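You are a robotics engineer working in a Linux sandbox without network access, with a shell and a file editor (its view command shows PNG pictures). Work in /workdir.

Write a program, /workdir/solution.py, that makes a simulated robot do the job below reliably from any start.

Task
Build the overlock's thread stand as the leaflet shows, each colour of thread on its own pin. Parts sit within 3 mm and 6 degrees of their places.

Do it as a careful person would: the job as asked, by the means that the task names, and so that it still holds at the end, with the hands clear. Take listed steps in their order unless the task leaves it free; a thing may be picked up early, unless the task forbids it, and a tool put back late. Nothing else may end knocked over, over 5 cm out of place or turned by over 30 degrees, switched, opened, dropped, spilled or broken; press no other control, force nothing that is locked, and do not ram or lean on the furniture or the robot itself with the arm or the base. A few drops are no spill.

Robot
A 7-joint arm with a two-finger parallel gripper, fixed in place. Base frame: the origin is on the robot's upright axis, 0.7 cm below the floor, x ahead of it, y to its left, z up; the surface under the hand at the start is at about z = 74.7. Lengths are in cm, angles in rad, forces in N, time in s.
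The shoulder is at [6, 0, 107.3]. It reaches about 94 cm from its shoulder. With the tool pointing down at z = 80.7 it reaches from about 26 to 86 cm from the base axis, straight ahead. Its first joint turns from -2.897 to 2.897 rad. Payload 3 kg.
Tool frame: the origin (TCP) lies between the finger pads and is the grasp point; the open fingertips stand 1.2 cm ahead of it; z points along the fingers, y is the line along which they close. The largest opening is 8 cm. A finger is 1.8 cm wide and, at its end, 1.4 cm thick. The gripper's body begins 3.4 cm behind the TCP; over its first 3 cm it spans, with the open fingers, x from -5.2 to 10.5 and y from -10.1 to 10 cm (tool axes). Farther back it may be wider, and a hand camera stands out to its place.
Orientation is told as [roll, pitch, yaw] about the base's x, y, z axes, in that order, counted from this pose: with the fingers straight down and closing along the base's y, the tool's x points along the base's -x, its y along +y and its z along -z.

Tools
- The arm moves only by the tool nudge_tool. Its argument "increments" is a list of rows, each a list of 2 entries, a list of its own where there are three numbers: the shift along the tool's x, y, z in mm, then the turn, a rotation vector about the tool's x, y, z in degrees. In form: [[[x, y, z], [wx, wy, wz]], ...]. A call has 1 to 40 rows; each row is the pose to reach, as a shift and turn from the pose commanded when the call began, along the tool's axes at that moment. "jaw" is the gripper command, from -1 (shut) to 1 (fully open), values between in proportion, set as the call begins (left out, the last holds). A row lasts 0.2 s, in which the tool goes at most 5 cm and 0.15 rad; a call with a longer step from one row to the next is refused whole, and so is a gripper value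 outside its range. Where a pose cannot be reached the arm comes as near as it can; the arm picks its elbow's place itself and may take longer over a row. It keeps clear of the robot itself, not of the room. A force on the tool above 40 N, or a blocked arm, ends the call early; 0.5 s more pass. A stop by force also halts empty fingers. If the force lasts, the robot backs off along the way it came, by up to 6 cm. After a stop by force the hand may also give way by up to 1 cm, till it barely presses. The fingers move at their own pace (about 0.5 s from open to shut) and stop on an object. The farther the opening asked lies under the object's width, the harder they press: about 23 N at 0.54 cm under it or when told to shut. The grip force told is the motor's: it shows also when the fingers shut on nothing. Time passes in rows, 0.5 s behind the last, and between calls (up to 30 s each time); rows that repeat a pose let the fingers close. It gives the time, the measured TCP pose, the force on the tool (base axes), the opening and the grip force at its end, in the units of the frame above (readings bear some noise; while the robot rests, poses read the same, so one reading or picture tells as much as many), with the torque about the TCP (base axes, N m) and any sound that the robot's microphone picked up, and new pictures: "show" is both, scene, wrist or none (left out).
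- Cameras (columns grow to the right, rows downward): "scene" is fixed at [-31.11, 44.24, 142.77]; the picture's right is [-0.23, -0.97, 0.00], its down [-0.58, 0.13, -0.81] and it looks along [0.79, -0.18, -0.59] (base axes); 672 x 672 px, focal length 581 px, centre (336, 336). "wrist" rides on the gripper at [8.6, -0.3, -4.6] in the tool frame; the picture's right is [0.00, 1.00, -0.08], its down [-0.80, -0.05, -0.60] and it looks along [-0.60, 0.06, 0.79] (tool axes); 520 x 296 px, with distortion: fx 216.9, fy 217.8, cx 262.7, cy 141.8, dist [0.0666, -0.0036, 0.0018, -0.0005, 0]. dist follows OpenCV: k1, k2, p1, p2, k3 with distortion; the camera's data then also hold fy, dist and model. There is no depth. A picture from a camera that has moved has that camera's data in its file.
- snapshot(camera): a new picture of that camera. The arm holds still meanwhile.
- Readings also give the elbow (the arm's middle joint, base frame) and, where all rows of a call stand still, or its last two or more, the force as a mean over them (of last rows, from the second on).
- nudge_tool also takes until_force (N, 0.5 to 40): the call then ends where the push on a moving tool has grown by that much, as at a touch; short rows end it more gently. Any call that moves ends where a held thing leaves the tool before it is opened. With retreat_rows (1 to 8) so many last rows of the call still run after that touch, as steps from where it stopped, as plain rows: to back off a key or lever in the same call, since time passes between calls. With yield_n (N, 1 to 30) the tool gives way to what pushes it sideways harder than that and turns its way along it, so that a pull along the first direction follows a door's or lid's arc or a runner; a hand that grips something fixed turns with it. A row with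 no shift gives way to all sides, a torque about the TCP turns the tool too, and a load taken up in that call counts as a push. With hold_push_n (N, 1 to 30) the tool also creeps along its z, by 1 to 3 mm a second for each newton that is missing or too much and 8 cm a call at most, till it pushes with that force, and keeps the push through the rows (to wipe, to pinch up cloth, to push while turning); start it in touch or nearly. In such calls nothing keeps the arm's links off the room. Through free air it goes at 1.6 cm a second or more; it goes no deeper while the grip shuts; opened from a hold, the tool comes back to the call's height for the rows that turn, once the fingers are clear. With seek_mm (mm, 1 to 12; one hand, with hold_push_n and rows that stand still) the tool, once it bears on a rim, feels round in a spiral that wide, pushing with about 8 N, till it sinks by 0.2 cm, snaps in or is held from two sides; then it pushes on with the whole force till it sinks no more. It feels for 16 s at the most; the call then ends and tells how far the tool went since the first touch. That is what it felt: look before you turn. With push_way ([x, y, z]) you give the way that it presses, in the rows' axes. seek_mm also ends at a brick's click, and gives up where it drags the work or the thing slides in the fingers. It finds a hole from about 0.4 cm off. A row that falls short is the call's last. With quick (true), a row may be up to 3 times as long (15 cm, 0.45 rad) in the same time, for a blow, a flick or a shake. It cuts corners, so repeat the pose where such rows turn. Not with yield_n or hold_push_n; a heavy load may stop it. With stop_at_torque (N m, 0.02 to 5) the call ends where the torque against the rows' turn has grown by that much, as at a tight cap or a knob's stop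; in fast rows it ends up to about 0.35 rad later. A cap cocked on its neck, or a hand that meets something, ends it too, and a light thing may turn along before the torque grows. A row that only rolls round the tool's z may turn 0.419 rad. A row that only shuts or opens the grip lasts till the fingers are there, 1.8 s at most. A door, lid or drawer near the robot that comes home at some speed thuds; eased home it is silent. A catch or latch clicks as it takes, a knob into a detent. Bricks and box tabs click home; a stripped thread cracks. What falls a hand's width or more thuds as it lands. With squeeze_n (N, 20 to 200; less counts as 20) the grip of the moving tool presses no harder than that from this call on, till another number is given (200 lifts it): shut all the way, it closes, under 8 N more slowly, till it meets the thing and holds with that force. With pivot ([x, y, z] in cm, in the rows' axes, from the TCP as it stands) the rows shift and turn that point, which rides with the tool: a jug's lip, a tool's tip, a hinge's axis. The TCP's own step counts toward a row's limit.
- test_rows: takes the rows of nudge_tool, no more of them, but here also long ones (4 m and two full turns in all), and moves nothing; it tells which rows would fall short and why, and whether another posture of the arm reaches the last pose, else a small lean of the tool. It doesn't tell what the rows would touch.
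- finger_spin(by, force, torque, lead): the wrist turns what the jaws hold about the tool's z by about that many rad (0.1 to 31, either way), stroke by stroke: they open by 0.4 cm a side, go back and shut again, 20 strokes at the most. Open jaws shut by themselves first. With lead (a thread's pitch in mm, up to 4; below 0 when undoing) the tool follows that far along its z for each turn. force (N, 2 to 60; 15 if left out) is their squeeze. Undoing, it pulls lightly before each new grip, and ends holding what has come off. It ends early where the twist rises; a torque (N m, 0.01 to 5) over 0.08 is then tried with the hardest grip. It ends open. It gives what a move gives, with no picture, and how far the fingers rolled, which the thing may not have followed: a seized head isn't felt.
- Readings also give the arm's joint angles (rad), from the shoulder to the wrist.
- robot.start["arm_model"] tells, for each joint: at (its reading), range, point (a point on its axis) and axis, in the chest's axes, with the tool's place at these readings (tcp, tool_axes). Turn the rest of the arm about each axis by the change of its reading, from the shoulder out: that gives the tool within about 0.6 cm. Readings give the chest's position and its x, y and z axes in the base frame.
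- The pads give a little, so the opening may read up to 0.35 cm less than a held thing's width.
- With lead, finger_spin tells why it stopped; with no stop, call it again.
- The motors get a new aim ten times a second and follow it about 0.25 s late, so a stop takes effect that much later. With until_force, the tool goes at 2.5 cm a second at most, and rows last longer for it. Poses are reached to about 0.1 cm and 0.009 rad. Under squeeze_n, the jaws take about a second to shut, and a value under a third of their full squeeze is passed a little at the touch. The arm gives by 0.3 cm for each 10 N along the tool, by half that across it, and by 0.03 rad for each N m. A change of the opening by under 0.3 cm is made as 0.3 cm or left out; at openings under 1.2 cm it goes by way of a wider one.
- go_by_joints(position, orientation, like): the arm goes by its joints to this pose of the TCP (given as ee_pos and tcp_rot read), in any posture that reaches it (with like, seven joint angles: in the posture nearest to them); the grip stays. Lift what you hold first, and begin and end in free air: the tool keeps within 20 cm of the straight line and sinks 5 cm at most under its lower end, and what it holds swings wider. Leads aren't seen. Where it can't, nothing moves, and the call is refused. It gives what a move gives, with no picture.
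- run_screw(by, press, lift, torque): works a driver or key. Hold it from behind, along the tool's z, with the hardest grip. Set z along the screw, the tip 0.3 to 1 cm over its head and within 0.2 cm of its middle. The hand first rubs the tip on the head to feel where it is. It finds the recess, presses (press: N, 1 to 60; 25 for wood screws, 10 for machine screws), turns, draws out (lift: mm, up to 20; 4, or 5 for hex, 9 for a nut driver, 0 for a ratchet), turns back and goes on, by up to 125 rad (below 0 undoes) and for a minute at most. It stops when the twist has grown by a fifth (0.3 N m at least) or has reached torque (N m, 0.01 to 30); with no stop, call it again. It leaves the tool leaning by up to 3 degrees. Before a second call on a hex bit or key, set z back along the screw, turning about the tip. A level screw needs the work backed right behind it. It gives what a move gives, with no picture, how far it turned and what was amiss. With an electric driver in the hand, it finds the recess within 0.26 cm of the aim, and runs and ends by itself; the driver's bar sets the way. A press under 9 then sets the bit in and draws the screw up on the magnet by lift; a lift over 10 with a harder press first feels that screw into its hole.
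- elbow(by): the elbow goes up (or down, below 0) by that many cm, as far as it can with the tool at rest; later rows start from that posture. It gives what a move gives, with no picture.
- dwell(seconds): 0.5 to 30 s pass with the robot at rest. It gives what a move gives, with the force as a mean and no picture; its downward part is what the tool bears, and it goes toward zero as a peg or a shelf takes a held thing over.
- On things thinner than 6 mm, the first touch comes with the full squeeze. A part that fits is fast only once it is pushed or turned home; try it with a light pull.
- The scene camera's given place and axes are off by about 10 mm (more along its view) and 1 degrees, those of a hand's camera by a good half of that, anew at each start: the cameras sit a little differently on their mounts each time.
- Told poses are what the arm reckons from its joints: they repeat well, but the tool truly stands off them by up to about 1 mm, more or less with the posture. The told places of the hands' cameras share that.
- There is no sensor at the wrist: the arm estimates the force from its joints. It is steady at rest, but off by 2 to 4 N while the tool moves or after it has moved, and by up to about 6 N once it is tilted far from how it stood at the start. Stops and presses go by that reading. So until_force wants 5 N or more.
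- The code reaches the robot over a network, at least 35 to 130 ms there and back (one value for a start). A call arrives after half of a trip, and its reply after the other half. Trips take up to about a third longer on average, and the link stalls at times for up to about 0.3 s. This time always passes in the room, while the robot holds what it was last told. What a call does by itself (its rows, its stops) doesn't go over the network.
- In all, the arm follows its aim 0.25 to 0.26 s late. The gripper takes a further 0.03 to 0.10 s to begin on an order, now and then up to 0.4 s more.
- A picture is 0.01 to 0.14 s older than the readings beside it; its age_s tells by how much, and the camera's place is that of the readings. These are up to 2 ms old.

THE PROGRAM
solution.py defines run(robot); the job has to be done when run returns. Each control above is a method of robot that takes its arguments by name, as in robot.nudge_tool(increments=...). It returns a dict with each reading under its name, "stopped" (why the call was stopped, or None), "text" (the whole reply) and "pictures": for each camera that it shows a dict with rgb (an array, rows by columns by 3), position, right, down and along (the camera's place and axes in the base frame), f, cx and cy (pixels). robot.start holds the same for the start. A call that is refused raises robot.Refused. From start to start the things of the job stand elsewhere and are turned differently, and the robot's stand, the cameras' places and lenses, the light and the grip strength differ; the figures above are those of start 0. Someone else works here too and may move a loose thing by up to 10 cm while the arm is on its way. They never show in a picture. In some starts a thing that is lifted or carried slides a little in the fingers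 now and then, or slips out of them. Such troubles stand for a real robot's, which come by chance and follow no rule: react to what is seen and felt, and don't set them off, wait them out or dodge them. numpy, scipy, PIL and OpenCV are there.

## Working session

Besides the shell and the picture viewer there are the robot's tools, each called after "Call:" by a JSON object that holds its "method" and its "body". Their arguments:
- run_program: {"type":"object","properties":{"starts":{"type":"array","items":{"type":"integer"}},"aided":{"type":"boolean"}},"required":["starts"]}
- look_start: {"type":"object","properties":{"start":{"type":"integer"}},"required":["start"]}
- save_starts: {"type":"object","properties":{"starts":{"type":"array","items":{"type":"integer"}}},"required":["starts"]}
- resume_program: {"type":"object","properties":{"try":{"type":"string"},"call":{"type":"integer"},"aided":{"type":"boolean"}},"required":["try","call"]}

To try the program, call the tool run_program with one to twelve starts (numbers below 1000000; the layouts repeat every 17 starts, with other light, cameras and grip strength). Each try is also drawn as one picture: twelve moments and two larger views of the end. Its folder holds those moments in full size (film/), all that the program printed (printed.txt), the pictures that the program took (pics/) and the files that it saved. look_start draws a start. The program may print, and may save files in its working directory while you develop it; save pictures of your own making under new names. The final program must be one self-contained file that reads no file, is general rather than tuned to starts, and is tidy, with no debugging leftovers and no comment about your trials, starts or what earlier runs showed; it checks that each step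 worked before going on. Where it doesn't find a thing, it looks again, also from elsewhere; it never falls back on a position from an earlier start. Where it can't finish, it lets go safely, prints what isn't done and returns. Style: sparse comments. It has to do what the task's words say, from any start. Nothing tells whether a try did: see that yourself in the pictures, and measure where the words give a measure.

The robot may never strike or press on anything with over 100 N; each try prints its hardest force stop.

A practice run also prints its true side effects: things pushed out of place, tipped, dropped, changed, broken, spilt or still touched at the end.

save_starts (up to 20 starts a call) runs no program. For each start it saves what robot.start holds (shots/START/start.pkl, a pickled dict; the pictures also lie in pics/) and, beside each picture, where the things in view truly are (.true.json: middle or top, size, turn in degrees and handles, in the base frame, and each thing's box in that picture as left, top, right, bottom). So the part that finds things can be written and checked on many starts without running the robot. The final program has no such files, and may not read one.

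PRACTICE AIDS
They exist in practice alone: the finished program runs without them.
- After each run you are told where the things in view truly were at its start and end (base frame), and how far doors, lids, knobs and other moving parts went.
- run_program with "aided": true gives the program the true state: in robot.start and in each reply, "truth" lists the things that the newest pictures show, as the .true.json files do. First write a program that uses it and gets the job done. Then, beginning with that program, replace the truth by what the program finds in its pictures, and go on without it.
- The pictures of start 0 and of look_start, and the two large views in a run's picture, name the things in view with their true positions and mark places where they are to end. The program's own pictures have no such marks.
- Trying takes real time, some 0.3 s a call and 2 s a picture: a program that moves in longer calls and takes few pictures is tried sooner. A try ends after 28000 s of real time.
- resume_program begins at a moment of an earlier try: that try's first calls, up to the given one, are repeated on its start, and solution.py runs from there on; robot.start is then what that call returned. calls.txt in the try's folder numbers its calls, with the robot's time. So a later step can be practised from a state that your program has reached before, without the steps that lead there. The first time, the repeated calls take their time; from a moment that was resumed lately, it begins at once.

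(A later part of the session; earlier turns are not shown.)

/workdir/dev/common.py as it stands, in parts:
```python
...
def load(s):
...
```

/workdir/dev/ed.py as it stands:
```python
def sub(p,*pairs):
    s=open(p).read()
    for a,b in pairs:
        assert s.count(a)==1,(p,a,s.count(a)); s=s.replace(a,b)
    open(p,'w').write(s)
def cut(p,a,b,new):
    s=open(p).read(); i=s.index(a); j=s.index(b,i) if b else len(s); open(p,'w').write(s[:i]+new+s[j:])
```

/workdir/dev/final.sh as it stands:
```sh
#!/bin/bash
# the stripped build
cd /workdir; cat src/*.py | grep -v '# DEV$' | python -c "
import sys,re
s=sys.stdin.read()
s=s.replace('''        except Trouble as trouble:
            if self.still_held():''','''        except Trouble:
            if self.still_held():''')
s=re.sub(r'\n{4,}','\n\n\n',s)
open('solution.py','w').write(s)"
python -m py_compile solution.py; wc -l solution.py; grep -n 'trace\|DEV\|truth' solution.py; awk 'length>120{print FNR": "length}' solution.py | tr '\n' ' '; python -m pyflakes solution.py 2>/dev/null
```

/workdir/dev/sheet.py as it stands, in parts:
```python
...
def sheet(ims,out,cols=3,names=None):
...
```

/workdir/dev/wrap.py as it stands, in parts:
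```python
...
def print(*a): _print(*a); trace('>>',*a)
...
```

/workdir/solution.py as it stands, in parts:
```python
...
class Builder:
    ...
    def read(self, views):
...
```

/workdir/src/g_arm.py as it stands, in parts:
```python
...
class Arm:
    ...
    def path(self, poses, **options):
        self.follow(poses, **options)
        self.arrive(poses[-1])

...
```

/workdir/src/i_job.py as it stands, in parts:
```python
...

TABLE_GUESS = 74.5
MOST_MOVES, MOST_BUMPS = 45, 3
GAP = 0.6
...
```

View /workdir/runs/022_start114/film.png

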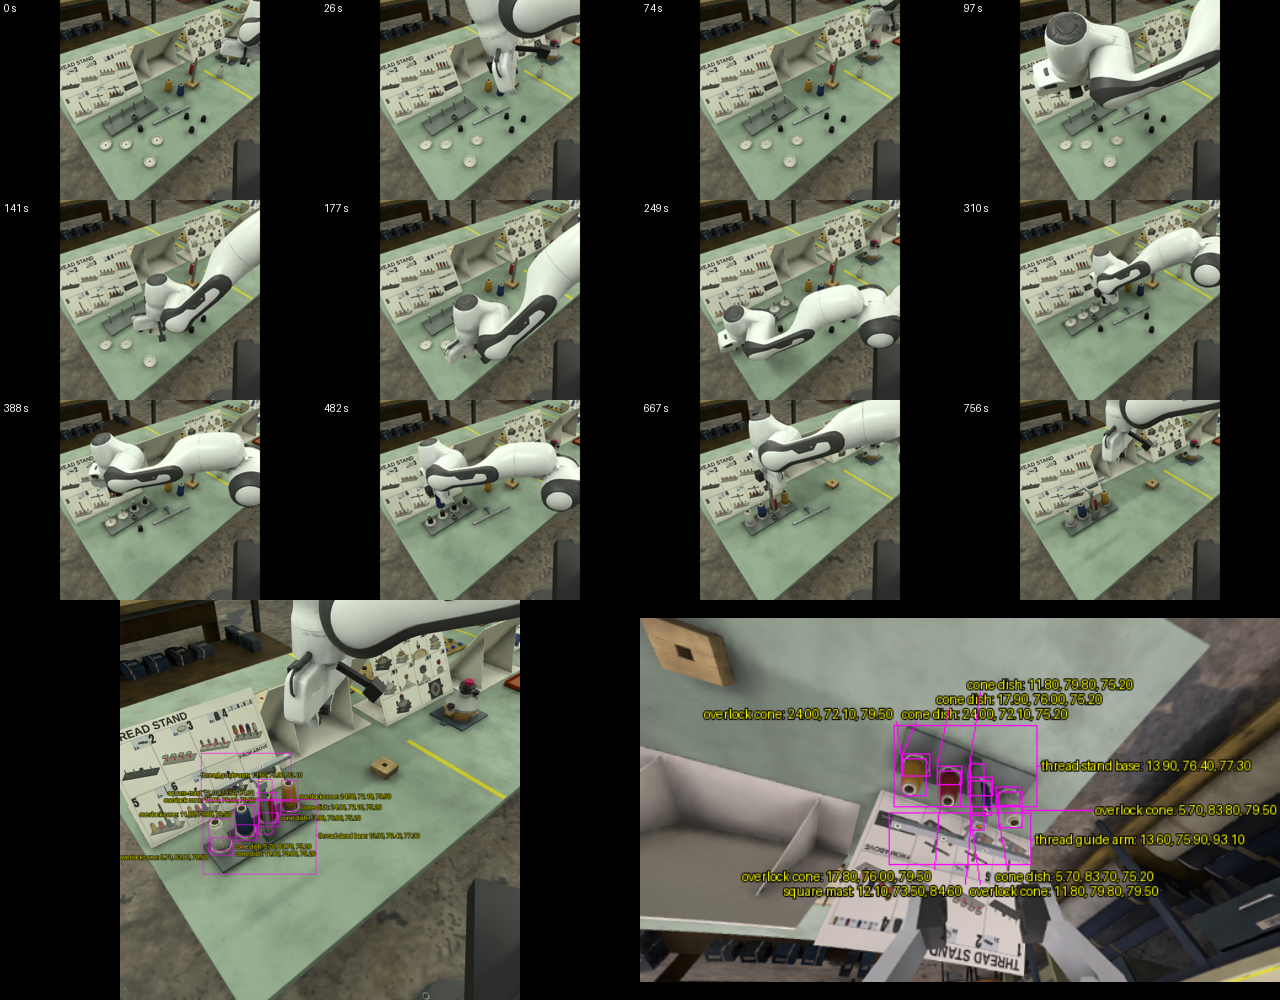

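```bash
cd /workdir; cp solution.py bak/solution_022.py; ls runs/022_start114 runs/022_start114/film; ls runs/022_start114/pics | wc -l;  ls runs/022_start114/pics | tail -4; cat dev/lk.py; cat dev/sheet.py; ls shots | head -50; cat shots/12/pics/*scene*.true.json | head -c 2500
```

```text
runs/022_start114:
calls.txt
film
film.png
pics
printed.txt
solution.py

runs/022_start114/film:
00_0s.png
01_26s.png
02_74s.png
03_97s.png
04_141s.png
05_177s.png
06_249s.png
07_310s.png
08_388s.png
09_482s.png
10_667s.png
11_756s.png
180
452_wrist.json
452_wrist.png
454_wrist.json
454_wrist.png
# lk.py RUN:call[:x,y,z] ... -> pics/s.png with the believed parts drawn
from common import *
ims=[];names=[];cache={}
for a in sys.argv[1:]:
    r,i,*roi=a.split(':'); r=r.replace('_','_start')
    if r not in cache: cache[r]={k.i:k for k in looks(r)}
    for j in map(int,i.split(',')):
        k=cache[r][j]
        ims.append(draw(k.view,k.parts+([k.held] if k.held else []),4,(eval(roi[0]),320)) if roi else draw(k.view,k.parts+([k.held] if k.held else []),1.5)); names.append(f'{r} {j}')
sheet(ims,'/workdir/pics/s.png',4 if ims[0].shape[1]<400 else 2,names)
import sys,cv2,numpy as np,os
def sheet(ims,out,cols=3,names=None):
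    h=max(i.shape[0] for i in ims); w=max(i.shape[1] for i in ims)
    rows=(len(ims)+cols-1)//cols
    S=np.zeros((rows*h,cols*w,3),np.uint8)
    for k,i in enumerate(ims):
        y,x=k//cols*h,k%cols*w
        S[y:y+i.shape[0],x:x+i.shape[1]]=i
        if names: cv2.putText(S,str(names[k]),(x+4,y+16),0,.55,(0,255,255),1,cv2.LINE_AA)
    cv2.imwrite(out,S)
if __name__=='__main__':
    cols=int(sys.argv[1]); f=float(sys.argv[2]); fs=sys.argv[3:]
    sheet([cv2.resize(cv2.imread(x),None,fx=f,fy=f,interpolation=cv2.INTER_CUBIC if f>1 else cv2.INTER_AREA) for x in fs],'/workdir/pics/s.png',cols,[os.path.basename(x)[:-4] for x in fs])
0
1
10
11
12
13
14
15
16
17
18
19
2
20
21
22
23
24
25
26
27
28
29
3
30
31
32
33
34
35
36
37
38
39
4
5
6
7
8
9
{"time_s": 0.0, "things": [{"name": "thread stand base", "centre": [13.9, 76.4, 77.3], "size": [29.2, 10.5, 7.8], "yaw": 148.0, "tilt": 0, "foot_top_z": [73.5, 81.2], "box": [207, 343, 340, 469]}, {"name": "cone dish", "centre": [3.7, 58.4, 73.9], "size": [5.4, 5.4, 0.9], "yaw": -43.0, "tilt": 0, "foot_top_z": [73.5, 74.4], "box": [371, 431, 403, 455]}, {"name": "cone adapter", "centre": [22.7, 39.0, 75.3], "size": [2.6, 2.6, 3.7], "yaw": -16.0, "tilt": 0, "foot_top_z": [73.5, 77.2], "box": [466, 356, 481, 379]}, {"name": "overlock cone", "centre": [39.5, 62.9, 77.9], "size": [4.4, 4.4, 8.8], "yaw": 86.0, "tilt": 0, "foot_top_z": [73.5, 82.2], "box": [328, 291, 350, 336]}, {"name": "cone dish", "centre": [-5.9, 80.3, 73.9], "size": [5.4, 5.4, 0.9], "yaw": 50.0, "tilt": 0, "foot_top_z": [73.5, 74.4], "box": [241, 475, 276, 502]}, {"name": "cone adapter", "centre": [6.9, 68.0, 75.3], "size": [2.6, 2.6, 3.7], "yaw": 49.0, "tilt": 0, "foot_top_z": [73.5, 77.2], "box": [321, 416, 336, 441]}, {"name": "overlock cone", "centre": [61.4, 52.1,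 77.9], "size": [4.4, 4.4, 8.8], "yaw": 22.0, "tilt": 0, "foot_top_z": [73.5, 82.2], "box": [367, 238, 387, 280]}, {"name": "cone dish", "centre": [-7.4, 58.1, 73.9], "size": [5.4, 5.4, 0.9], "yaw": 91.0, "tilt": 0, "foot_top_z": [73.5, 74.4], "box": [382, 474, 416, 501]}, {"name": "cone adapter", "centre": [14.0, 43.7, 75.3], "size": [2.6, 2.6, 3.7], "yaw": 159.0, "tilt": 0, "foot_top_z": [73.5, 77.2], "box": [452, 385, 467, 409]}, {"name": "overlock cone", "centre": [38.3, 55.0, 77.9], "size": [4.4, 4.4, 8.8], "yaw": 28.0, "tilt": 0, "foot_top_z": [73.5, 82.2], "box": [367, 293, 390, 338]}, {"name": "cone dish", "centre": [-2.7, 71.5, 73.9], "size": [5.4, 5.4, 0.9], "yaw": -153.0, "tilt": 0, "foot_top_z": [73.5, 74.4], "box": [296, 459, 329, 485]}, {"name": "cone adapter", "centre": [21.7, 47.8, 75.3], "size": [2.6, 2.6, 3.7], "yaw": 14.0, "tilt": 0, "foot_top_z": [73.5, 77.2], "box": [422, 361, 436, 384]}, {"name": "overlock cone", "centre": [63.8, 33.9, 77.9], "size": [4.4, 4.4, 8.8], "yaw": -115.0, "tilt": 0, "foot_top_z": [73.5, 82.2], "box": [445, 231, 466, 272]}, {"name": "square mast", "centre": [49.5, 49.8, 84.0], "size": [1.3, 1.3, 19.6], "yaw": 55.0, "tilt": 0, "foot_top_z": [74.2, 93.8], "box": [391, 215, 404, 295]}, {"name": "thread guide arm", "centre": [23.2, 57.8, 74.4], "size": [23.7, 7.1, 1.9], "yaw": -40.0, "tilt": 0, "foot_top_z": [73.5, 75.3], "box": [349, 349, 423, 416]}, {"name": "mast block", "centre":
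```

```bash
cd /workdir; head -5 runs/022_start114/calls.txt; cat runs/022_start114/pics/454_wrist.json; ls runs/022_start114/pics | head -50 | tr '\n' ' '; cat runs/022_start114/printed.txt; python -c "
import cv2; print(cv2.imread('runs/022_start114/film/11_756s.png').shape)"
```

```text
1 1.4 s nudge_tool
2 2.5 s nudge_tool
3 4.2 s go_by_joints
4 7.1 s nudge_tool
5 7.8 s nudge_tool
{"position": [10.82, 50.6, 113.29], "right": [-0.9871, 0.157, 0.0325], "down": [0.1461, 0.7968, 0.5864], "along": [0.0662, 0.5835, -0.8094], "f": 194.4, "cx": 267.6, "cy": 145.5, "fy": 194.5, "dist": [0.1, -0.0014, -0.0012, -0.0001, 0], "model": "radial", "age_s": 0.046}000_scene.json 000_scene.png 000_wrist.json 000_wrist.png 006_wrist.json 006_wrist.png 011_wrist.json 011_wrist.png 016_wrist.json 016_wrist.png 022_wrist.json 022_wrist.png 029_wrist.json 029_wrist.png 033_wrist.json 033_wrist.png 038_wrist.json 038_wrist.png 043_wrist.json 043_wrist.png 048_wrist.json 048_wrist.png 053_wrist.json 053_wrist.png 058_wrist.json 058_wrist.png 064_wrist.json 064_wrist.png 067_wrist.json 067_wrist.png 069_wrist.json 069_wrist.png 072_wrist.json 072_wrist.png 076_wrist.json 076_wrist.png 086_wrist.json 086_wrist.png 089_wrist.json 089_wrist.png 093_wrist.json 093_wrist.png 098_wrist.json 098_wrist.png 104_wrist.json 104_wrist.png 114_wrist.json 114_wrist.png 116_wrist.json 116_wrist.png The leaflet shows: yellow, red, blue, white
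The thread stand is built.
(400, 640, 3)
```

```bash
cd /workdir; cat > dev/ends.py <<'EOF'
# ends.py RUN start... : the leaflet's close view and the last wrist view, upright
import sys,glob,json,cv2,numpy as np
from sheet import sheet
ims=[];names=[]
for s in sys.argv[2:]:
    fs=sorted(glob.glob(f'/workdir/runs/{sys.argv[1]}_start{s}/pics/*_wrist.png'))
    for f in (fs[15],fs[-1]):
        im=cv2.imread(f); j=json.load(open(f[:-3]+'json'))
        if j['down'][2]>0: im=im[::-1,::-1]
        if f==fs[-1]: im=cv2.resize(im[30:230,135:385],(370,296),interpolation=cv2.INTER_CUBIC)
        else: im=im[:,75:445]
        ims.append(np.ascontiguousarray(im)); names.append(s)
sheet(ims,'/workdir/pics/s.png',4,names)
EOF
cd dev; python ends.py 022 114 115 116 117 118 119; cp ../pics/s.png ../pics/ends_a.png; python ends.py 022 120 121 122 123 124 125; cp ../pics/s.png ../pics/ends_b.png
```

```text
(no output)
```

View /workdir/pics/ends_a.png

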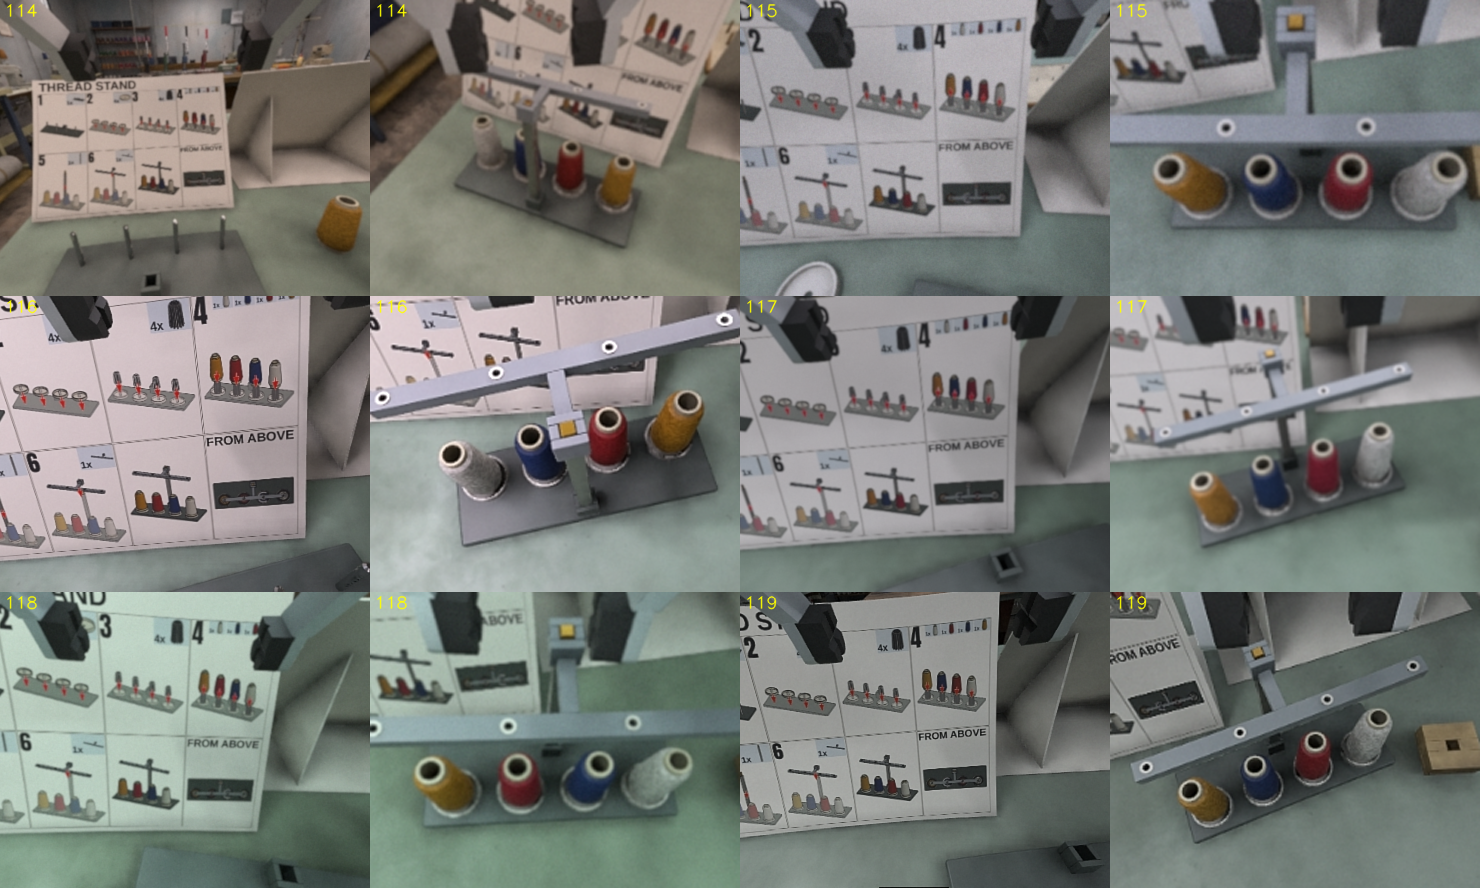

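View /workdir/pics/ends_b.png

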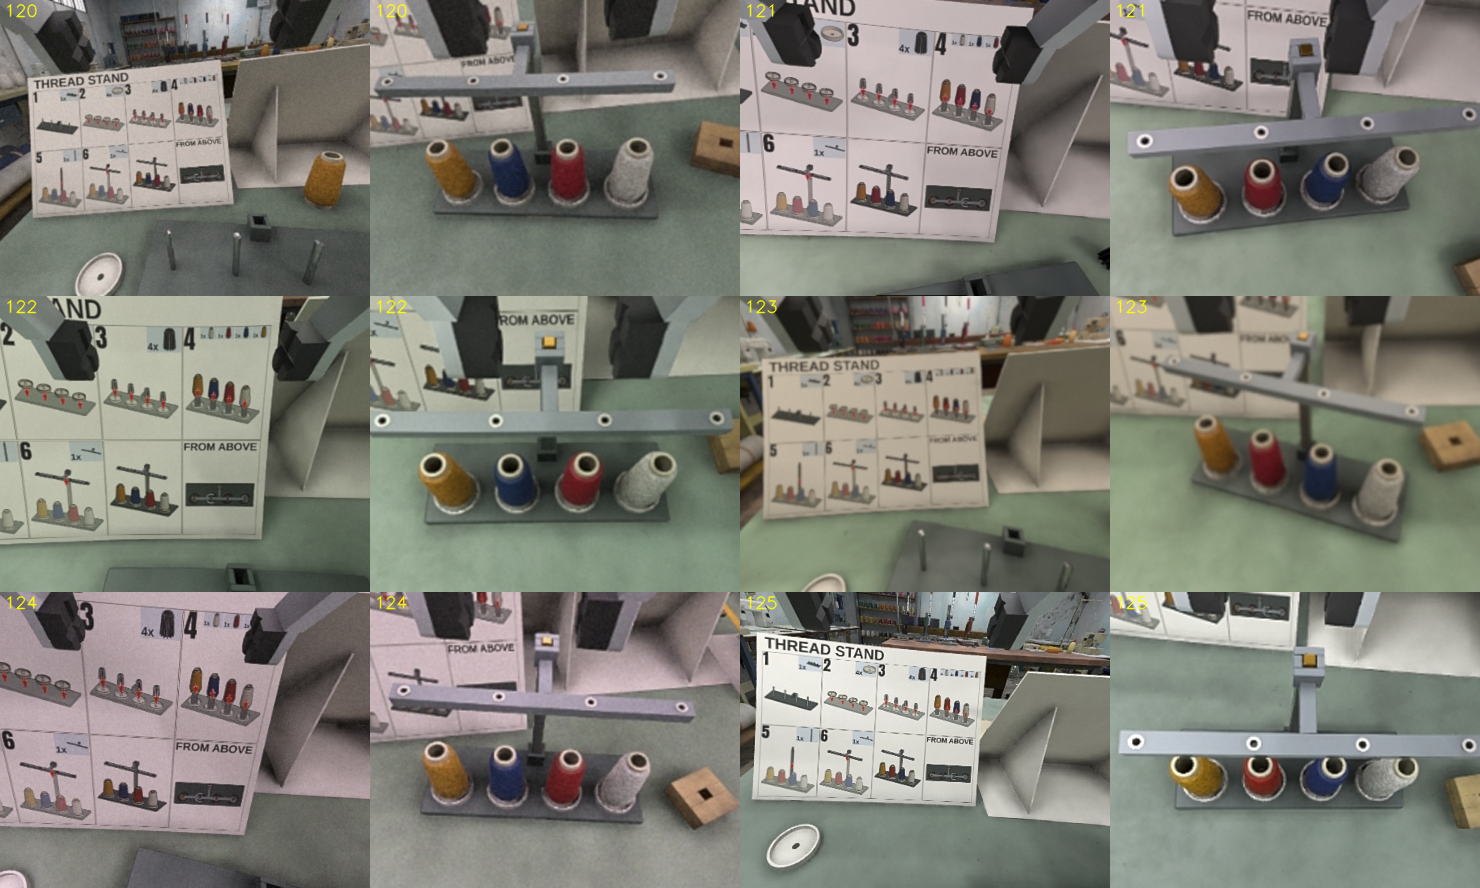

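```bash
cd /workdir; python -m pycodestyle --max-line-length=120 solution.py 2>&1 | head; python - <<'EOF'
import re,ast
s=open('/workdir/solution.py').read(); L=s.split('\n')
# blank lines before top-level things
for i,l in enumerate(L):
    if (l.startswith(('def ','class ','# ---'))):
        n=0
        while L[i-1-n]=='' : n+=1
        prev=L[i-1-n]
        want=1 if prev.startswith('# ---') else 2
        if n!=want: print(i+1,n,l[:50])
# names defined and never used
t=ast.parse(s)
names=[n.name for n in ast.walk(t) if isinstance(n,(ast.FunctionDef,ast.ClassDef))]+[x.id for n in t.body if isinstance(n,ast.Assign) for x in ast.walk(n.targets[0]) if isinstance(x,ast.Name)]
for n in set(names):
    if len(re.findall(r'\b'+n+r'\b',s))<2: print('unused',n)
attrs=set(re.findall(r'self\.(\w+)',s))
for a in attrs:
    if len(re.findall(r'\b'+a+r'\b',s))<2: print('attr',a)
for f in ast.walk(t):
    if isinstance(f,ast.FunctionDef):
        st={x.id for x in ast.walk(f) if isinstance(x,ast.Name) and isinstance(x.ctx,ast.Store)}|{a.arg for a in f.args.args}
        ld={x.id for x in ast.walk(f) if isinstance(x,ast.Name) and isinstance(x.ctx,ast.Load)}
        u=st-ld-{'_','self'}
        if u: print(f.name,u)
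EOF
grep -n '#' solution.py
```

```text
python3.13: No module named pycodestyle
406 1 class Part:
1180 1 # ------------------------------------------------
unused run
unused __str__
23:# ---------------------------------------------------------------- poses
92:# ---------------------------------------------------------------- the arm
163:# ---------------------------------------------------------------- the parts' shapes
216:# A point on an edge: the way into its face, that face's normal, the normal of a face that must
217:# be turned away, whether its face is lighter (1) or darker (-1) than what lies beyond, its rounding.
324:# ---------------------------------------------------------------- the kit
333:# A tone is the lightness, redness and blueness of a thing against the table, on a log scale.
388:# The guide arm's weight takes up the play in both square joints.
394:# The leaflet's page: x runs along its lines and y up its slope.
465:# ---------------------------------------------------------------- seeing
679:# ---------------------------------------------------------------- finding
683:# These have nearly the table's colour, and are told by their edges.
1087:# ---------------------------------------------------------------- moving
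1180:# ---------------------------------------------------------------- planning
1182:# Boxes round the hand in the tool's axes: the low corner, the high corner and the margin to keep.
1343:            # Fitting takes a firm grip, and a camera that doesn't hang too low to see the stand.
1399:# ---------------------------------------------------------------- the job
1428:    # -- getting about
1485:    # -- finding the things
1612:    # -- handling
1716:        # The mast's top gives way by its play, so the guide arm has to be drawn farther.
1805:    # -- making room
1855:                # What comes off the stand is put back next, so the part has to be got out now.
1898:    # -- building
```

```bash
cd /workdir; cat > /tmp/e.py <<'EOF'
import sys; sys.path.insert(0,'dev')
from ed import *
sub('src/e_view.py',("\nclass Part:","\n\nclass Part:"))
sub('src/h_plan.py',("\n# ---------------------------------------------------------------- planning","\n\n# ---------------------------------------------------------------- planning"))
sub('src/i_job.py',("TABLE_GUESS = 74.5\n","# The table's nominal height; the true one is measured from the pictures.\nTABLE_GUESS = 74.7\n"))
EOF
python /tmp/e.py; bash dev/final.sh
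```

```text
1977 solution.py
```

Call:
{"method": "run_program", "body": {"starts": [126,127,128,129,130,131,132,133,134,135,136,137]}}

```text
start 126: the program ran to its end; ended at 859 s after 457 calls; force stops 0; side effects: none; picture: runs/023_start126/film.png
truly, at the start (base frame, cm): thread stand base middle [41.6, 61.3, 79.3], turned -44.0 degrees; cone dish middle [19.9, 74.4, 75.4], turned -170.0 degrees; cone adapter middle [21.8, 46.6, 77.0], turned -76.0 degrees; overlock cone middle [39.8, 32.6, 79.9], turned -152.0 degrees; cone dish middle [6.1, 71.3, 75.4], turned 63.0 degrees; cone adapter middle [20.3, 37.7, 77.0], turned 177.0 degrees; overlock cone middle [54.9, 27.3, 79.9], turned -59.0 degrees; cone dish middle [2.1, 53.0, 75.4], turned -29.0 degrees; cone adapter middle [56.3, 18.2, 77.0], turned 65.0 degrees; overlock cone middle [33.1, 40.8, 79.9], turned 72.0 degrees; cone dish middle [13.5, 43.1, 75.4], turned 91.0 degrees; cone adapter middle [51.5, 37.5, 77.0], turned 101.0 degrees; overlock cone middle [73.0, 40.7, 79.9], turned -21.0 degrees; square mast middle [63.8, 48.4, 86.9], turned 124.0 degrees; thread guide arm middle [34.2, 50.8, 76.0], turned -41.0 degrees
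truly, at the end (base frame, cm): thread stand base middle [41.6, 61.3, 79.3], turned -44.0 degrees; cone dish middle [49.1, 51.3, 76.9], turned -48.0 degrees; overlock cone middle [31.4, 68.6, 81.8], turned -152.0 degrees; cone dish middle [43.2, 57.0, 76.9], turned 64.0 degrees; overlock cone middle [37.3, 62.8, 81.8], turned 1.0 degrees; cone dish middle [37.3, 62.8, 76.9], turned -29.0 degrees; overlock cone middle [43.2, 57.1, 81.8], turned 173.0 degrees; cone dish middle [31.4, 68.5, 76.9], turned 92.0 degrees; overlock cone middle [49.0, 51.4, 81.8], turned -152.0 degrees; square mast middle [44.3, 64.0, 87.5], turned 136.0 degrees; thread guide arm middle [42.0, 61.7, 97.2], turned -44.0 degrees; leaflet middle [38.4, 88.4, 87.4], turned -33.0 degrees
The leaflet shows: yellow, red, blue, white
The dish has to be found again.
The blue cone has slipped out.
The blue cone has to be found again.
The white cone has slipped out.
The white cone has to be found again.
The thread stand is built.

start 127: the program ran to its end; ended at 779 s after 414 calls; force stops 0; side effects: none; picture: runs/023_start127/film.png
truly, at the start (base frame, cm): thread stand base middle [55.8, 59.4, 78.4], turned -35.0 degrees; cone dish middle [5.3, 56.6, 74.6], turned 24.0 degrees; cone adapter middle [25.0, 73.9, 76.1], turned -92.0 degrees; overlock cone middle [78.7, 21.0, 79.0], turned 74.0 degrees; cone dish middle [33.3, 39.1, 74.6], turned -115.0 degrees; cone adapter middle [20.5, 44.2, 76.1], turned 77.0 degrees; overlock cone middle [72.3, 37.5, 79.0], turned 61.0 degrees; cone dish middle [34.3, 82.0, 74.6], turned 57.0 degrees; cone adapter middle [47.8, 29.2, 76.1], turned 17.0 degrees; overlock cone middle [65.5, 29.2, 79.0], turned 84.0 degrees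; cone dish middle [16.6, 73.4, 74.6], turned 177.0 degrees; cone adapter middle [32.3, 67.0, 76.1], turned 18.0 degrees; overlock cone middle [61.2, 19.9, 79.0], turned -160.0 degrees; square mast middle [82.5, 49.7, 85.9], turned 108.0 degrees; thread guide arm middle [47.2, 46.0, 75.1], turned -42.0 degrees
truly, at the end (base frame, cm): thread stand base middle [55.8, 59.4, 78.4], turned -35.0 degrees; cone dish middle [51.4, 60.1, 76.0], turned 18.0 degrees; overlock cone middle [44.8, 64.9, 80.9], turned -48.0 degrees; cone dish middle [44.8, 64.8, 76.0], turned -120.0 degrees; overlock cone middle [51.3, 60.2, 80.9], turned 71.0 degrees; cone dish middle [64.7, 50.8, 76.0], turned 7.0 degrees; overlock cone middle [58.0, 55.5, 80.9], turned 34.0 degrees; cone dish middle [58.1, 55.4, 76.0], turned 172.0 degrees; overlock cone middle [64.8, 50.8, 80.9], turned 105.0 degrees; square mast middle [58.0, 62.5, 86.6], turned 145.0 degrees; thread guide arm middle [56.2, 59.9, 96.2], turned -35.0 degrees
The leaflet shows: yellow, red, blue, white
The adapter has to be found again.
The thread stand is built.

start 128: the program ran to its end; ended at 641 s after 336 calls; force stops 0; side effects: none; picture: runs/023_start128/film.png
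truly, at the start (base frame, cm): thread stand base middle [71.6, 24.7, 78.7], turned -43.0 degrees; cone dish middle [45.3, 51.3, 74.7], turned -78.0 degrees; cone adapter middle [47.4, 10.9, 76.4], turned -79.0 degrees; overlock cone middle [48.2, 4.2, 79.3], turned 58.0 degrees; cone dish middle [49.9, 43.5, 74.7], turned 117.0 degrees; cone adapter middle [74.0, 0.3, 76.4], turned 26.0 degrees; overlock cone middle [77.2, -27.2, 79.3], turned 80.0 degrees; cone dish middle [43.5, 37.9, 74.7], turned -97.0 degrees; cone adapter middle [65.7, -7.9, 76.4], turned -141.0 degrees; overlock cone middle [70.0, -12.4, 79.3], turned 160.0 degrees; cone dish middle [38.5, 19.6, 74.7], turned -62.0 degrees; cone adapter middle [72.4, -17.9, 76.4], turned 92.0 degrees; overlock cone middle [92.6, -8.0, 79.3], turned 143.0 degrees; square mast middle [86.5, 4.7, 86.4], turned -21.0 degrees; thread guide arm middle [58.9, 16.2, 75.3], turned -66.0 degrees
truly, at the end (base frame, cm): thread stand base middle [71.6, 24.7, 78.7], turned -43.0 degrees; cone dish middle [79.5, 14.8, 76.2], turned 164.0 degrees; overlock cone middle [60.9, 31.8, 81.2], turned 60.0 degrees; cone dish middle [73.3, 20.4, 76.2], turned 120.0 degrees; overlock cone middle [67.1, 26.0, 81.2], turned -68.0 degrees; cone dish middle [67.1, 26.1, 76.2], turned -95.0 degrees; overlock cone middle [73.4, 20.5, 81.2], turned 162.0 degrees; cone dish middle [61.0, 31.7, 76.2], turned -63.0 degrees; cone adapter middle [79.5, 14.8, 78.3], turned 138.0 degrees; overlock cone middle [99.1, -4.3, 76.5], turned 119.0 degrees; square mast middle [86.5, 4.7, 86.4], turned -21.0 degrees; thread guide arm middle [58.9, 16.2, 75.3], turned -66.0 degrees; mast block middle [86.5, 4.7, 75.7], turned -111.0 degrees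; leaflet middle [105.9, 18.4, 86.9], turned 122.0 degrees
The leaflet shows: yellow, blue, red, white
The white cone has slipped out.
The white cone has to be found again.
Stopped, as the white cone can't be reached. Not done: cones, mast, guide arm.

start 129: the program ran to its end; ended at 960 s after 485 calls; force stops 0; side effects: none; picture: runs/023_start129/film.png
truly, at the start (base frame, cm): thread stand base middle [74.4, 23.8, 78.0], turned -67.0 degrees; cone dish middle [49.0, 38.5, 74.1], turned 131.0 degrees; cone adapter middle [40.7, 30.4, 75.7], turned 89.0 degrees; overlock cone middle [79.1, -9.7, 78.6], turned 100.0 degrees; cone dish middle [33.6, 44.8, 74.1], turned -34.0 degrees; cone adapter middle [78.2, 3.3, 75.7], turned -144.0 degrees; overlock cone middle [92.4, 19.6, 78.6], turned -99.0 degrees; cone dish middle [56.3, 46.7, 74.1], turned -40.0 degrees; cone adapter middle [55.4, 0.5, 75.7], turned -68.0 degrees; overlock cone middle [51.7, 14.5, 78.6], turned 34.0 degrees; cone dish middle [45.4, 23.8, 74.1], turned 116.0 degrees; cone adapter middle [89.4, -9.9, 75.7], turned -12.0 degrees; overlock cone middle [70.5, -13.0, 78.6], turned -130.0 degrees; square mast middle [90.4, 3.3, 85.6], turned 47.0 degrees; thread guide arm middle [62.8, 17.6, 74.6], turned -47.0 degrees
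truly, at the end (base frame, cm): thread stand base middle [74.4, 23.8, 78.0], turned -67.0 degrees; cone dish middle [74.2, 19.3, 75.6], turned 122.0 degrees; overlock cone middle [67.7, 34.5, 80.5], turned 93.0 degrees; cone dish middle [70.9, 26.8, 75.6], turned -40.0 degrees; overlock cone middle [70.9, 26.8, 80.5], turned 120.0 degrees; cone dish middle [77.5, 11.7, 75.6], turned -47.0 degrees; overlock cone middle [74.3, 19.2, 80.5], turned 178.0 degrees; cone dish middle [67.6, 34.4, 75.6], turned 109.0 degrees; overlock cone middle [77.5, 11.7, 80.5], turned -167.0 degrees; square mast middle [78.2, 25.5, 86.3], turned 113.0 degrees; thread guide arm middle [42.2, 38.5, 74.6], turned -43.0 degrees
The leaflet shows: yellow, red, blue, white
The base has to be found again.
Stopped, as the base is nowhere to be seen. Not done: guide arm.

start 130: the program ran to its end; ended at 919 s after 488 calls; force stops 0; side effects: none; picture: runs/023_start130/film.png
truly, at the start (base frame, cm): thread stand base middle [42.1, 52.3, 77.4], turned -21.0 degrees; cone dish middle [16.4, 50.8, 73.6], turned -20.0 degrees; cone adapter middle [9.6, 67.6, 75.1], turned -154.0 degrees; overlock cone middle [60.5, 8.3, 78.0], turned 156.0 degrees; cone dish middle [5.9, 56.5, 73.6], turned -99.0 degrees; cone adapter middle [20.4, 30.4, 75.1], turned 54.0 degrees; overlock cone middle [40.5, 16.9, 78.0], turned -89.0 degrees; cone dish middle [18.2, 71.5, 73.6], turned 139.0 degrees; cone adapter middle [25.8, 35.3, 75.1], turned -9.0 degrees; overlock cone middle [67.8, 42.4, 78.0], turned 145.0 degrees; cone dish middle [14.2, 40.0, 73.6], turned 12.0 degrees; cone adapter middle [34.8, 26.5, 75.1], turned -156.0 degrees; overlock cone middle [50.7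, 21.0, 78.0], turned -115.0 degrees; square mast middle [60.1, 35.8, 84.8], turned 124.0 degrees; thread guide arm middle [36.3, 38.2, 74.1], turned -38.0 degrees; mast block middle [60.1, 35.8, 74.5], turned -47.0 degrees
truly, at the end (base frame, cm): thread stand base middle [42.1, 52.3, 77.4], turned -21.0 degrees; cone dish middle [37.7, 51.9, 75.0], turned -26.0 degrees; overlock cone middle [30.1, 54.8, 79.8], turned 79.0 degrees; cone dish middle [45.2, 49.1, 75.0], turned -104.0 degrees; overlock cone middle [37.8, 52.0, 79.8], turned -95.0 degrees; cone dish middle [52.8, 46.3, 75.0], turned -18.0 degrees; overlock cone middle [45.2, 49.1, 79.8], turned 109.0 degrees; cone dish middle [30.2, 54.7, 75.0], turned 126.0 degrees; overlock cone middle [52.9, 46.2, 79.8], turned -121.0 degrees; square mast middle [43.4, 55.8, 85.4], turned -111.0 degrees; thread guide arm middle [42.3, 52.9, 94.9], turned -21.0 degrees; leaflet middle [40.5, 79.8, 86.1], turned -36.0 degrees
The leaflet shows: yellow, red, blue, white
The dish has slipped out.
Trying again, as the arm was held up.
The dish has to be found again.
The dish has to be found again.
The red cone has slipped out.
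The red cone has to be found again.
The thread stand is built.

start 131: the program ran to its end; ended at 870 s after 452 calls; force stops 0; side effects: none; picture: runs/023_start131/film.png
truly, at the start (base frame, cm): thread stand base middle [13.9, 76.4, 77.3], turned 148.0 degrees; cone dish middle [3.6, 58.4, 73.9], turned -43.0 degrees; cone adapter middle [22.7, 39.0, 75.3], turned -16.0 degrees; overlock cone middle [39.5, 62.9, 77.9], turned 86.0 degrees; cone dish middle [-6.0, 80.3, 73.9], turned 50.0 degrees; cone adapter middle [6.8, 68.0, 75.3], turned 49.0 degrees; overlock cone middle [61.4, 52.1, 77.9], turned 22.0 degrees; cone dish middle [-7.4, 58.1, 73.9], turned 91.0 degrees; cone adapter middle [14.0, 43.7, 75.3], turned 159.0 degrees; overlock cone middle [38.3, 55.0, 77.9], turned 28.0 degrees; cone dish middle [-2.8, 71.5, 73.9], turned -153.0 degrees; cone adapter middle [21.7, 47.8, 75.3], turned 14.0 degrees; overlock cone middle [63.8, 33.9, 77.9], turned -115.0 degrees; square mast middle [49.5, 49.9, 84.0], turned 55.0 degrees; thread guide arm middle [23.2, 57.8, 74.4], turned -40.0 degrees
truly, at the end (base frame, cm): thread stand base middle [13.9, 76.4, 77.3], turned 148.0 degrees; cone dish middle [24.0, 72.1, 75.2], turned -42.0 degrees; overlock cone middle [23.9, 72.1, 79.5], turned -96.0 degrees; cone dish middle [5.7, 83.7, 75.2], turned 108.0 degrees; overlock cone middle [17.8, 75.9, 79.5], turned 19.0 degrees; cone dish middle [17.9, 75.9, 75.2], turned 89.0 degrees; overlock cone middle [11.7, 79.8, 79.5], turned -140.0 degrees; cone dish middle [11.8, 79.8, 75.2], turned -155.0 degrees; overlock cone middle [5.7, 83.7, 79.5], turned -72.0 degrees; square mast middle [12.1, 73.5, 84.6], turned -122.0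 degrees; thread guide arm middle [13.6, 75.9, 93.1], turned 148.0 degrees
The leaflet shows: yellow, red, blue, white
The dish has to be found again.
The white cone has slipped out.
The white cone has to be found again.
The thread stand is built.

start 132: the program ran to its end; ended at 856 s after 436 calls; force stops 0; side effects: none; picture: runs/023_start132/film.png
truly, at the start (base frame, cm): thread stand base middle [59.5, 35.4, 78.1], turned -58.0 degrees; cone dish middle [31.1, 44.4, 74.1], turned -141.0 degrees; cone adapter middle [27.2, 38.1, 75.7], turned 81.0 degrees; overlock cone middle [67.3, 7.5, 78.7], turned -166.0 degrees; cone dish middle [19.5, 43.8, 74.1], turned -64.0 degrees; cone adapter middle [37.1, 16.4, 75.7], turned 167.0 degrees; overlock cone middle [59.6, 14.5, 78.7], turned -59.0 degrees; cone dish middle [26.1, 58.0, 74.1], turned 30.0 degrees; cone adapter middle [26.3, 29.2, 75.7], turned -145.0 degrees; overlock cone middle [45.8, 12.8, 78.7], turned 90.0 degrees; cone dish middle [47.1, 61.1, 74.1], turned -150.0 degrees; cone adapter middle [61.4, -1.4, 75.7], turned 180.0 degrees; overlock cone middle [86.0, 9.7, 78.7], turned -146.0 degrees; square mast middle [72.7, 16.6, 85.9], turned -53.0 degrees; thread guide arm middle [46.5, 28.9, 74.6], turned -40.0 degrees; mast block middle [72.7, 16.6, 75.1], turned -61.0 degrees
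truly, at the end (base frame, cm): thread stand base middle [59.5, 35.4, 78.1], turned -58.0 degrees; cone dish middle [64.4, 23.6, 75.6], turned 84.0 degrees; overlock cone middle [51.1, 45.2, 80.6], turned -149.0 degrees; cone dish middle [51.1, 45.1, 75.6], turned -63.0 degrees; overlock cone middle [55.6, 38.0, 80.6], turned -87.0 degrees; cone dish middle [55.6, 37.9, 75.6], turned 31.0 degrees; overlock cone middle [60.0, 30.8, 80.6], turned -133.0 degrees; cone dish middle [60.0, 30.7, 75.6], turned -148.0 degrees; overlock cone middle [64.5, 23.6, 80.6], turned 110.0 degrees; square mast middle [62.8, 37.5, 86.5], turned -148.0 degrees; thread guide arm middle [60.0, 35.8, 96.5], turned -58.0 degrees
The leaflet shows: yellow, blue, red, white
The dish has to be found again.
The thread stand is built.

start 133: the program ran to its end; ended at 748 s after 392 calls; force stops 0; side effects: none; picture: runs/023_start133/film.png
truly, at the start (base frame, cm): thread stand base middle [37.1, 58.9, 78.7], turned 160.0 degrees; cone dish middle [14.3, 59.0, 75.0], turned 137.0 degrees; cone adapter middle [27.1, 30.9, 76.5], turned 111.0 degrees; overlock cone middle [74.8, 49.2, 79.2], turned -77.0 degrees; cone dish middle [6.9, 53.5, 75.0], turned 47.0 degrees; cone adapter middle [44.6, 28.0, 76.5], turned -153.0 degrees; overlock cone middle [57.6, 14.6, 79.2], turned 153.0 degrees; cone dish middle [15.1, 68.5, 75.0], turned 179.0 degrees; cone adapter middle [58.6, 37.1, 76.5], turned 84.0 degrees; overlock cone middle [75.5, 37.3, 79.2], turned 173.0 degrees; cone dish middle [16.7, 46.6, 75.0], turned -51.0 degrees; cone adapter middle [53.3, 47.2, 76.5], turned 100.0 degrees; overlock cone middle [57.6, 22.6, 79.2], turned 57.0 degrees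; square mast middle [64.2, 52.3, 85.7], turned 117.0 degrees; thread guide arm middle [40.0, 43.2, 75.5], turned -24.0 degrees
truly, at the end (base frame, cm): thread stand base middle [37.1, 58.9, 78.7], turned 160.0 degrees; cone dish middle [34.1, 62.1, 76.4], turned 132.0 degrees; overlock cone middle [48.5, 56.6, 81.0], turned -67.0 degrees; cone dish middle [41.3, 59.4, 76.4], turned 42.0 degrees; overlock cone middle [41.3, 59.4, 81.0], turned -138.0 degrees; cone dish middle [26.9, 64.8, 76.4], turned 173.0 degrees; overlock cone middle [34.0, 62.0, 81.0], turned 107.0 degrees; cone dish middle [48.5, 56.7, 76.4], turned -57.0 degrees; overlock cone middle [27.0, 64.7, 81.0], turned -114.0 degrees; square mast middle [35.8, 55.6, 86.3], turned -110.0 degrees; thread guide arm middle [36.8, 58.4, 95.4], turned 160.0 degrees; leaflet middle [36.4, 81.5, 88.3], turned -30.0 degrees
The leaflet shows: yellow, red, blue, white
The thread stand is built.

start 134: the program ran to its end; ended at 829 s after 426 calls; force stops 0; side effects: none; picture: runs/023_start134/film.png
truly, at the start (base frame, cm): thread stand base middle [52.6, 59.8, 77.5], turned -25.0 degrees; cone dish middle [23.9, 75.4, 74.1], turned 177.0 degrees; cone adapter middle [31.6, 48.3, 75.5], turned 45.0 degrees; overlock cone middle [49.7, 31.0, 78.0], turned -56.0 degrees; cone dish middle [28.2, 64.5, 74.1], turned -165.0 degrees; cone adapter middle [59.9, 37.9, 75.5], turned -147.0 degrees; overlock cone middle [81.2, 44.2, 78.0], turned -46.0 degrees; cone dish middle [21.7, 54.6, 74.1], turned -25.0 degrees; cone adapter middle [50.0, 18.4, 75.5], turned 146.0 degrees; overlock cone middle [59.4, 28.1, 78.0], turned 57.0 degrees; cone dish middle [24.5, 40.3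, 74.1], turned 90.0 degrees; cone adapter middle [59.3, 13.7, 75.5], turned 37.0 degrees; overlock cone middle [36.1, 41.7, 78.0], turned 99.0 degrees; square mast middle [66.1, 32.4, 84.2], turned 120.0 degrees; thread guide arm middle [46.6, 48.6, 74.5], turned -29.0 degrees; mast block middle [66.1, 32.4, 74.9], turned -60.0 degrees
truly, at the end (base frame, cm): thread stand base middle [52.6, 59.8, 77.5], turned -25.0 degrees; cone dish middle [61.8, 53.7, 75.4], turned 77.0 degrees; overlock cone middle [42.1, 62.8, 79.7], turned -51.0 degrees; cone dish middle [55.2, 56.7, 75.4], turned -159.0 degrees; overlock cone middle [48.6, 59.7, 79.7], turned -26.0 degrees; cone dish middle [48.6, 59.7, 75.4], turned 98.0 degrees; overlock cone middle [55.2, 56.7, 79.7], turned -177.0 degrees; cone dish middle [42.0, 62.7, 75.4], turned 96.0 degrees; overlock cone middle [61.8, 53.7, 79.7], turned -90.0 degrees; square mast middle [54.0, 62.9, 84.8], turned -115.0 degrees; thread guide arm middle [52.8, 60.3, 93.4], turned -25.0 degrees
The leaflet shows: yellow, blue, red, white
The dish has to be found again.
The thread stand is built.

start 135: the program ran to its end; ended at 812 s after 426 calls; force stops 0; side effects: none; picture: runs/023_start135/film.png
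truly, at the start (base frame, cm): thread stand base middle [58.6, 35.9, 77.6], turned -52.0 degrees; cone dish middle [23.3, 29.3, 73.6], turned 90.0 degrees; cone adapter middle [45.5, 51.4, 75.3], turned -45.0 degrees; overlock cone middle [71.6, -2.6, 78.2], turned 128.0 degrees; cone dish middle [35.1, 41.1, 73.6], turned 158.0 degrees; cone adapter middle [28.5, 48.1, 75.3], turned -15.0 degrees; overlock cone middle [79.4, 27.4, 78.2], turned 71.0 degrees; cone dish middle [38.5, 52.6, 73.6], turned -76.0 degrees; cone adapter middle [59.9, 9.2, 75.3], turned 66.0 degrees; overlock cone middle [48.9, 11.0, 78.2], turned 51.0 degrees; cone dish middle [32.4, 60.0, 73.6], turned -64.0 degrees; cone adapter middle [40.5, 23.1, 75.3], turned 21.0 degrees; overlock cone middle [87.3, 3.0, 78.2], turned 113.0 degrees; square mast middle [76.3, 10.7, 85.3], turned -56.0 degrees; thread guide arm middle [46.6, 27.9, 74.2], turned -48.0 degrees
truly, at the end (base frame, cm): thread stand base middle [58.6, 35.9, 77.6], turned -52.0 degrees; cone dish middle [49.2, 44.6, 75.1], turned 157.0 degrees; overlock cone middle [49.2, 44.6, 80.1], turned 118.0 degrees; cone dish middle [59.6, 31.4, 75.1], turned 151.0 degrees; overlock cone middle [54.5, 38.1, 80.1], turned 109.0 degrees; cone dish middle [64.8, 24.8, 75.1], turned -82.0 degrees; overlock cone middle [59.6, 31.5, 80.1], turned 44.0 degrees; cone dish middle [54.4, 38.0, 75.1], turned -75.0 degrees; overlock cone middle [64.8, 24.8, 80.1], turned 166.0 degrees; square mast middle [61.6, 38.4, 86.0], turned -52.0 degrees; thread guide arm middle [59.0, 36.3, 95.9], turned -52.0 degrees
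The leaflet shows: yellow, red, blue, white
The adapter has to be found again.
The thread stand is built.

start 136: the program ran to its end; ended at 751 s after 407 calls; force stops 0; side effects: none; picture: runs/023_start136/film.png
truly, at the start (base frame, cm): thread stand base middle [63.0, 27.9, 78.6], turned -46.0 degrees; cone dish middle [34.7, 29.8, 75.2], turned 115.0 degrees; cone adapter middle [16.3, 41.1, 76.6], turned -134.0 degrees; overlock cone middle [82.5, 3.6, 79.2], turned 83.0 degrees; cone dish middle [28.3, 55.0, 75.2], turned -166.0 degrees; cone adapter middle [51.5, -7.1, 76.6], turned 103.0 degrees; overlock cone middle [45.3, 9.0, 79.2], turned -38.0 degrees; cone dish middle [39.5, 52.9, 75.2], turned 40.0 degrees; cone adapter middle [31.3, 18.3, 76.6], turned -42.0 degrees; overlock cone middle [73.9, -7.4, 79.2], turned -157.0 degrees; cone dish middle [24.8, 41.2, 75.2], turned 122.0 degrees; cone adapter middle [40.3, 42.9, 76.6], turned 16.0 degrees; overlock cone middle [60.7, 1.7, 79.2], turned -70.0 degrees; square mast middle [73.8, 8.0, 85.4], turned 31.0 degrees; thread guide arm middle [53.4, 20.3, 75.6], turned -33.0 degrees
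truly, at the end (base frame, cm): thread stand base middle [63.0, 27.9, 78.6], turned -46.0 degrees; cone dish middle [54.2, 34.5, 76.5], turned 114.0 degrees; overlock cone middle [54.2, 34.5, 80.8], turned -98.0 degrees; cone dish middle [64.4, 24.0, 76.5], turned -167.0 degrees; overlock cone middle [59.3, 29.3, 80.8], turned -38.0 degrees; cone dish middle [69.4, 18.8, 76.5], turned -51.0 degrees; overlock cone middle [64.3, 24.2, 80.8], turned -128.0 degrees; cone dish middle [59.2, 29.2, 76.5], turned 121.0 degrees; overlock cone middle [69.4, 18.7, 80.8], turned -161.0 degrees; square mast middle [65.4, 30.3, 85.9], turned 134.0 degrees; thread guide arm middle [63.4, 28.3, 94.6], turned -46.0 degrees; leaflet middle [60.1, 61.1, 87.8], turned -50.0 degrees
The leaflet shows: yellow, blue, red, white
The thread stand is built.

start 137: the program ran to its end; ended at 753 s after 396 calls; force stops 0; side effects: none; picture: runs/023_start137/film.png
truly, at the start (base frame, cm): thread stand base middle [52.6, 58.7, 79.4], turned -44.0 degrees; cone dish middle [21.6, 43.7, 75.4], turned 23.0 degrees; cone adapter middle [58.7, 38.4, 77.0], turned 172.0 degrees; overlock cone middle [71.5, 59.4, 80.0], turned 97.0 degrees; cone dish middle [33.4, 72.4, 75.4], turned -14.0 degrees; cone adapter middle [39.9, 32.9, 77.0], turned -155.0 degrees; overlock cone middle [44.9, 27.7, 80.0], turned -87.0 degrees; cone dish middle [30.9, 39.6, 75.4], turned 95.0 degrees; cone adapter middle [26.5, 50.1, 77.0], turned 28.0 degrees; overlock cone middle [68.2, 34.6, 80.0], turned -144.0 degrees; cone dish middle [19.9, 62.4, 75.4], turned 178.0 degrees; cone adapter middle [79.5, 25.2, 77.0], turned -52.0 degrees; overlock cone middle [58.5, 14.6,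 80.0], turned -92.0 degrees; square mast middle [77.1, 43.3, 87.2], turned -151.0 degrees; thread guide arm middle [43.6, 49.7, 76.0], turned -36.0 degrees
truly, at the end (base frame, cm): thread stand base middle [52.6, 58.7, 79.4], turned -44.0 degrees; cone dish middle [42.1, 66.1, 76.9], turned 24.0 degrees; overlock cone middle [42.1, 66.0, 82.0], turned 97.0 degrees; cone dish middle [60.3, 48.4, 76.9], turned -13.0 degrees; overlock cone middle [48.2, 60.2, 82.0], turned 34.0 degrees; cone dish middle [48.2, 60.1, 76.9], turned 95.0 degrees; overlock cone middle [54.2, 54.3, 82.0], turned 143.0 degrees; cone dish middle [54.3, 54.3, 76.9], turned 179.0 degrees; overlock cone middle [60.3, 48.4, 82.0], turned -90.0 degrees; square mast middle [55.4, 61.4, 87.9], turned -134.0 degrees; thread guide arm middle [53.1, 59.1, 97.9], turned -44.0 degrees
The leaflet shows: yellow, blue, red, white
The thread stand is built.
```

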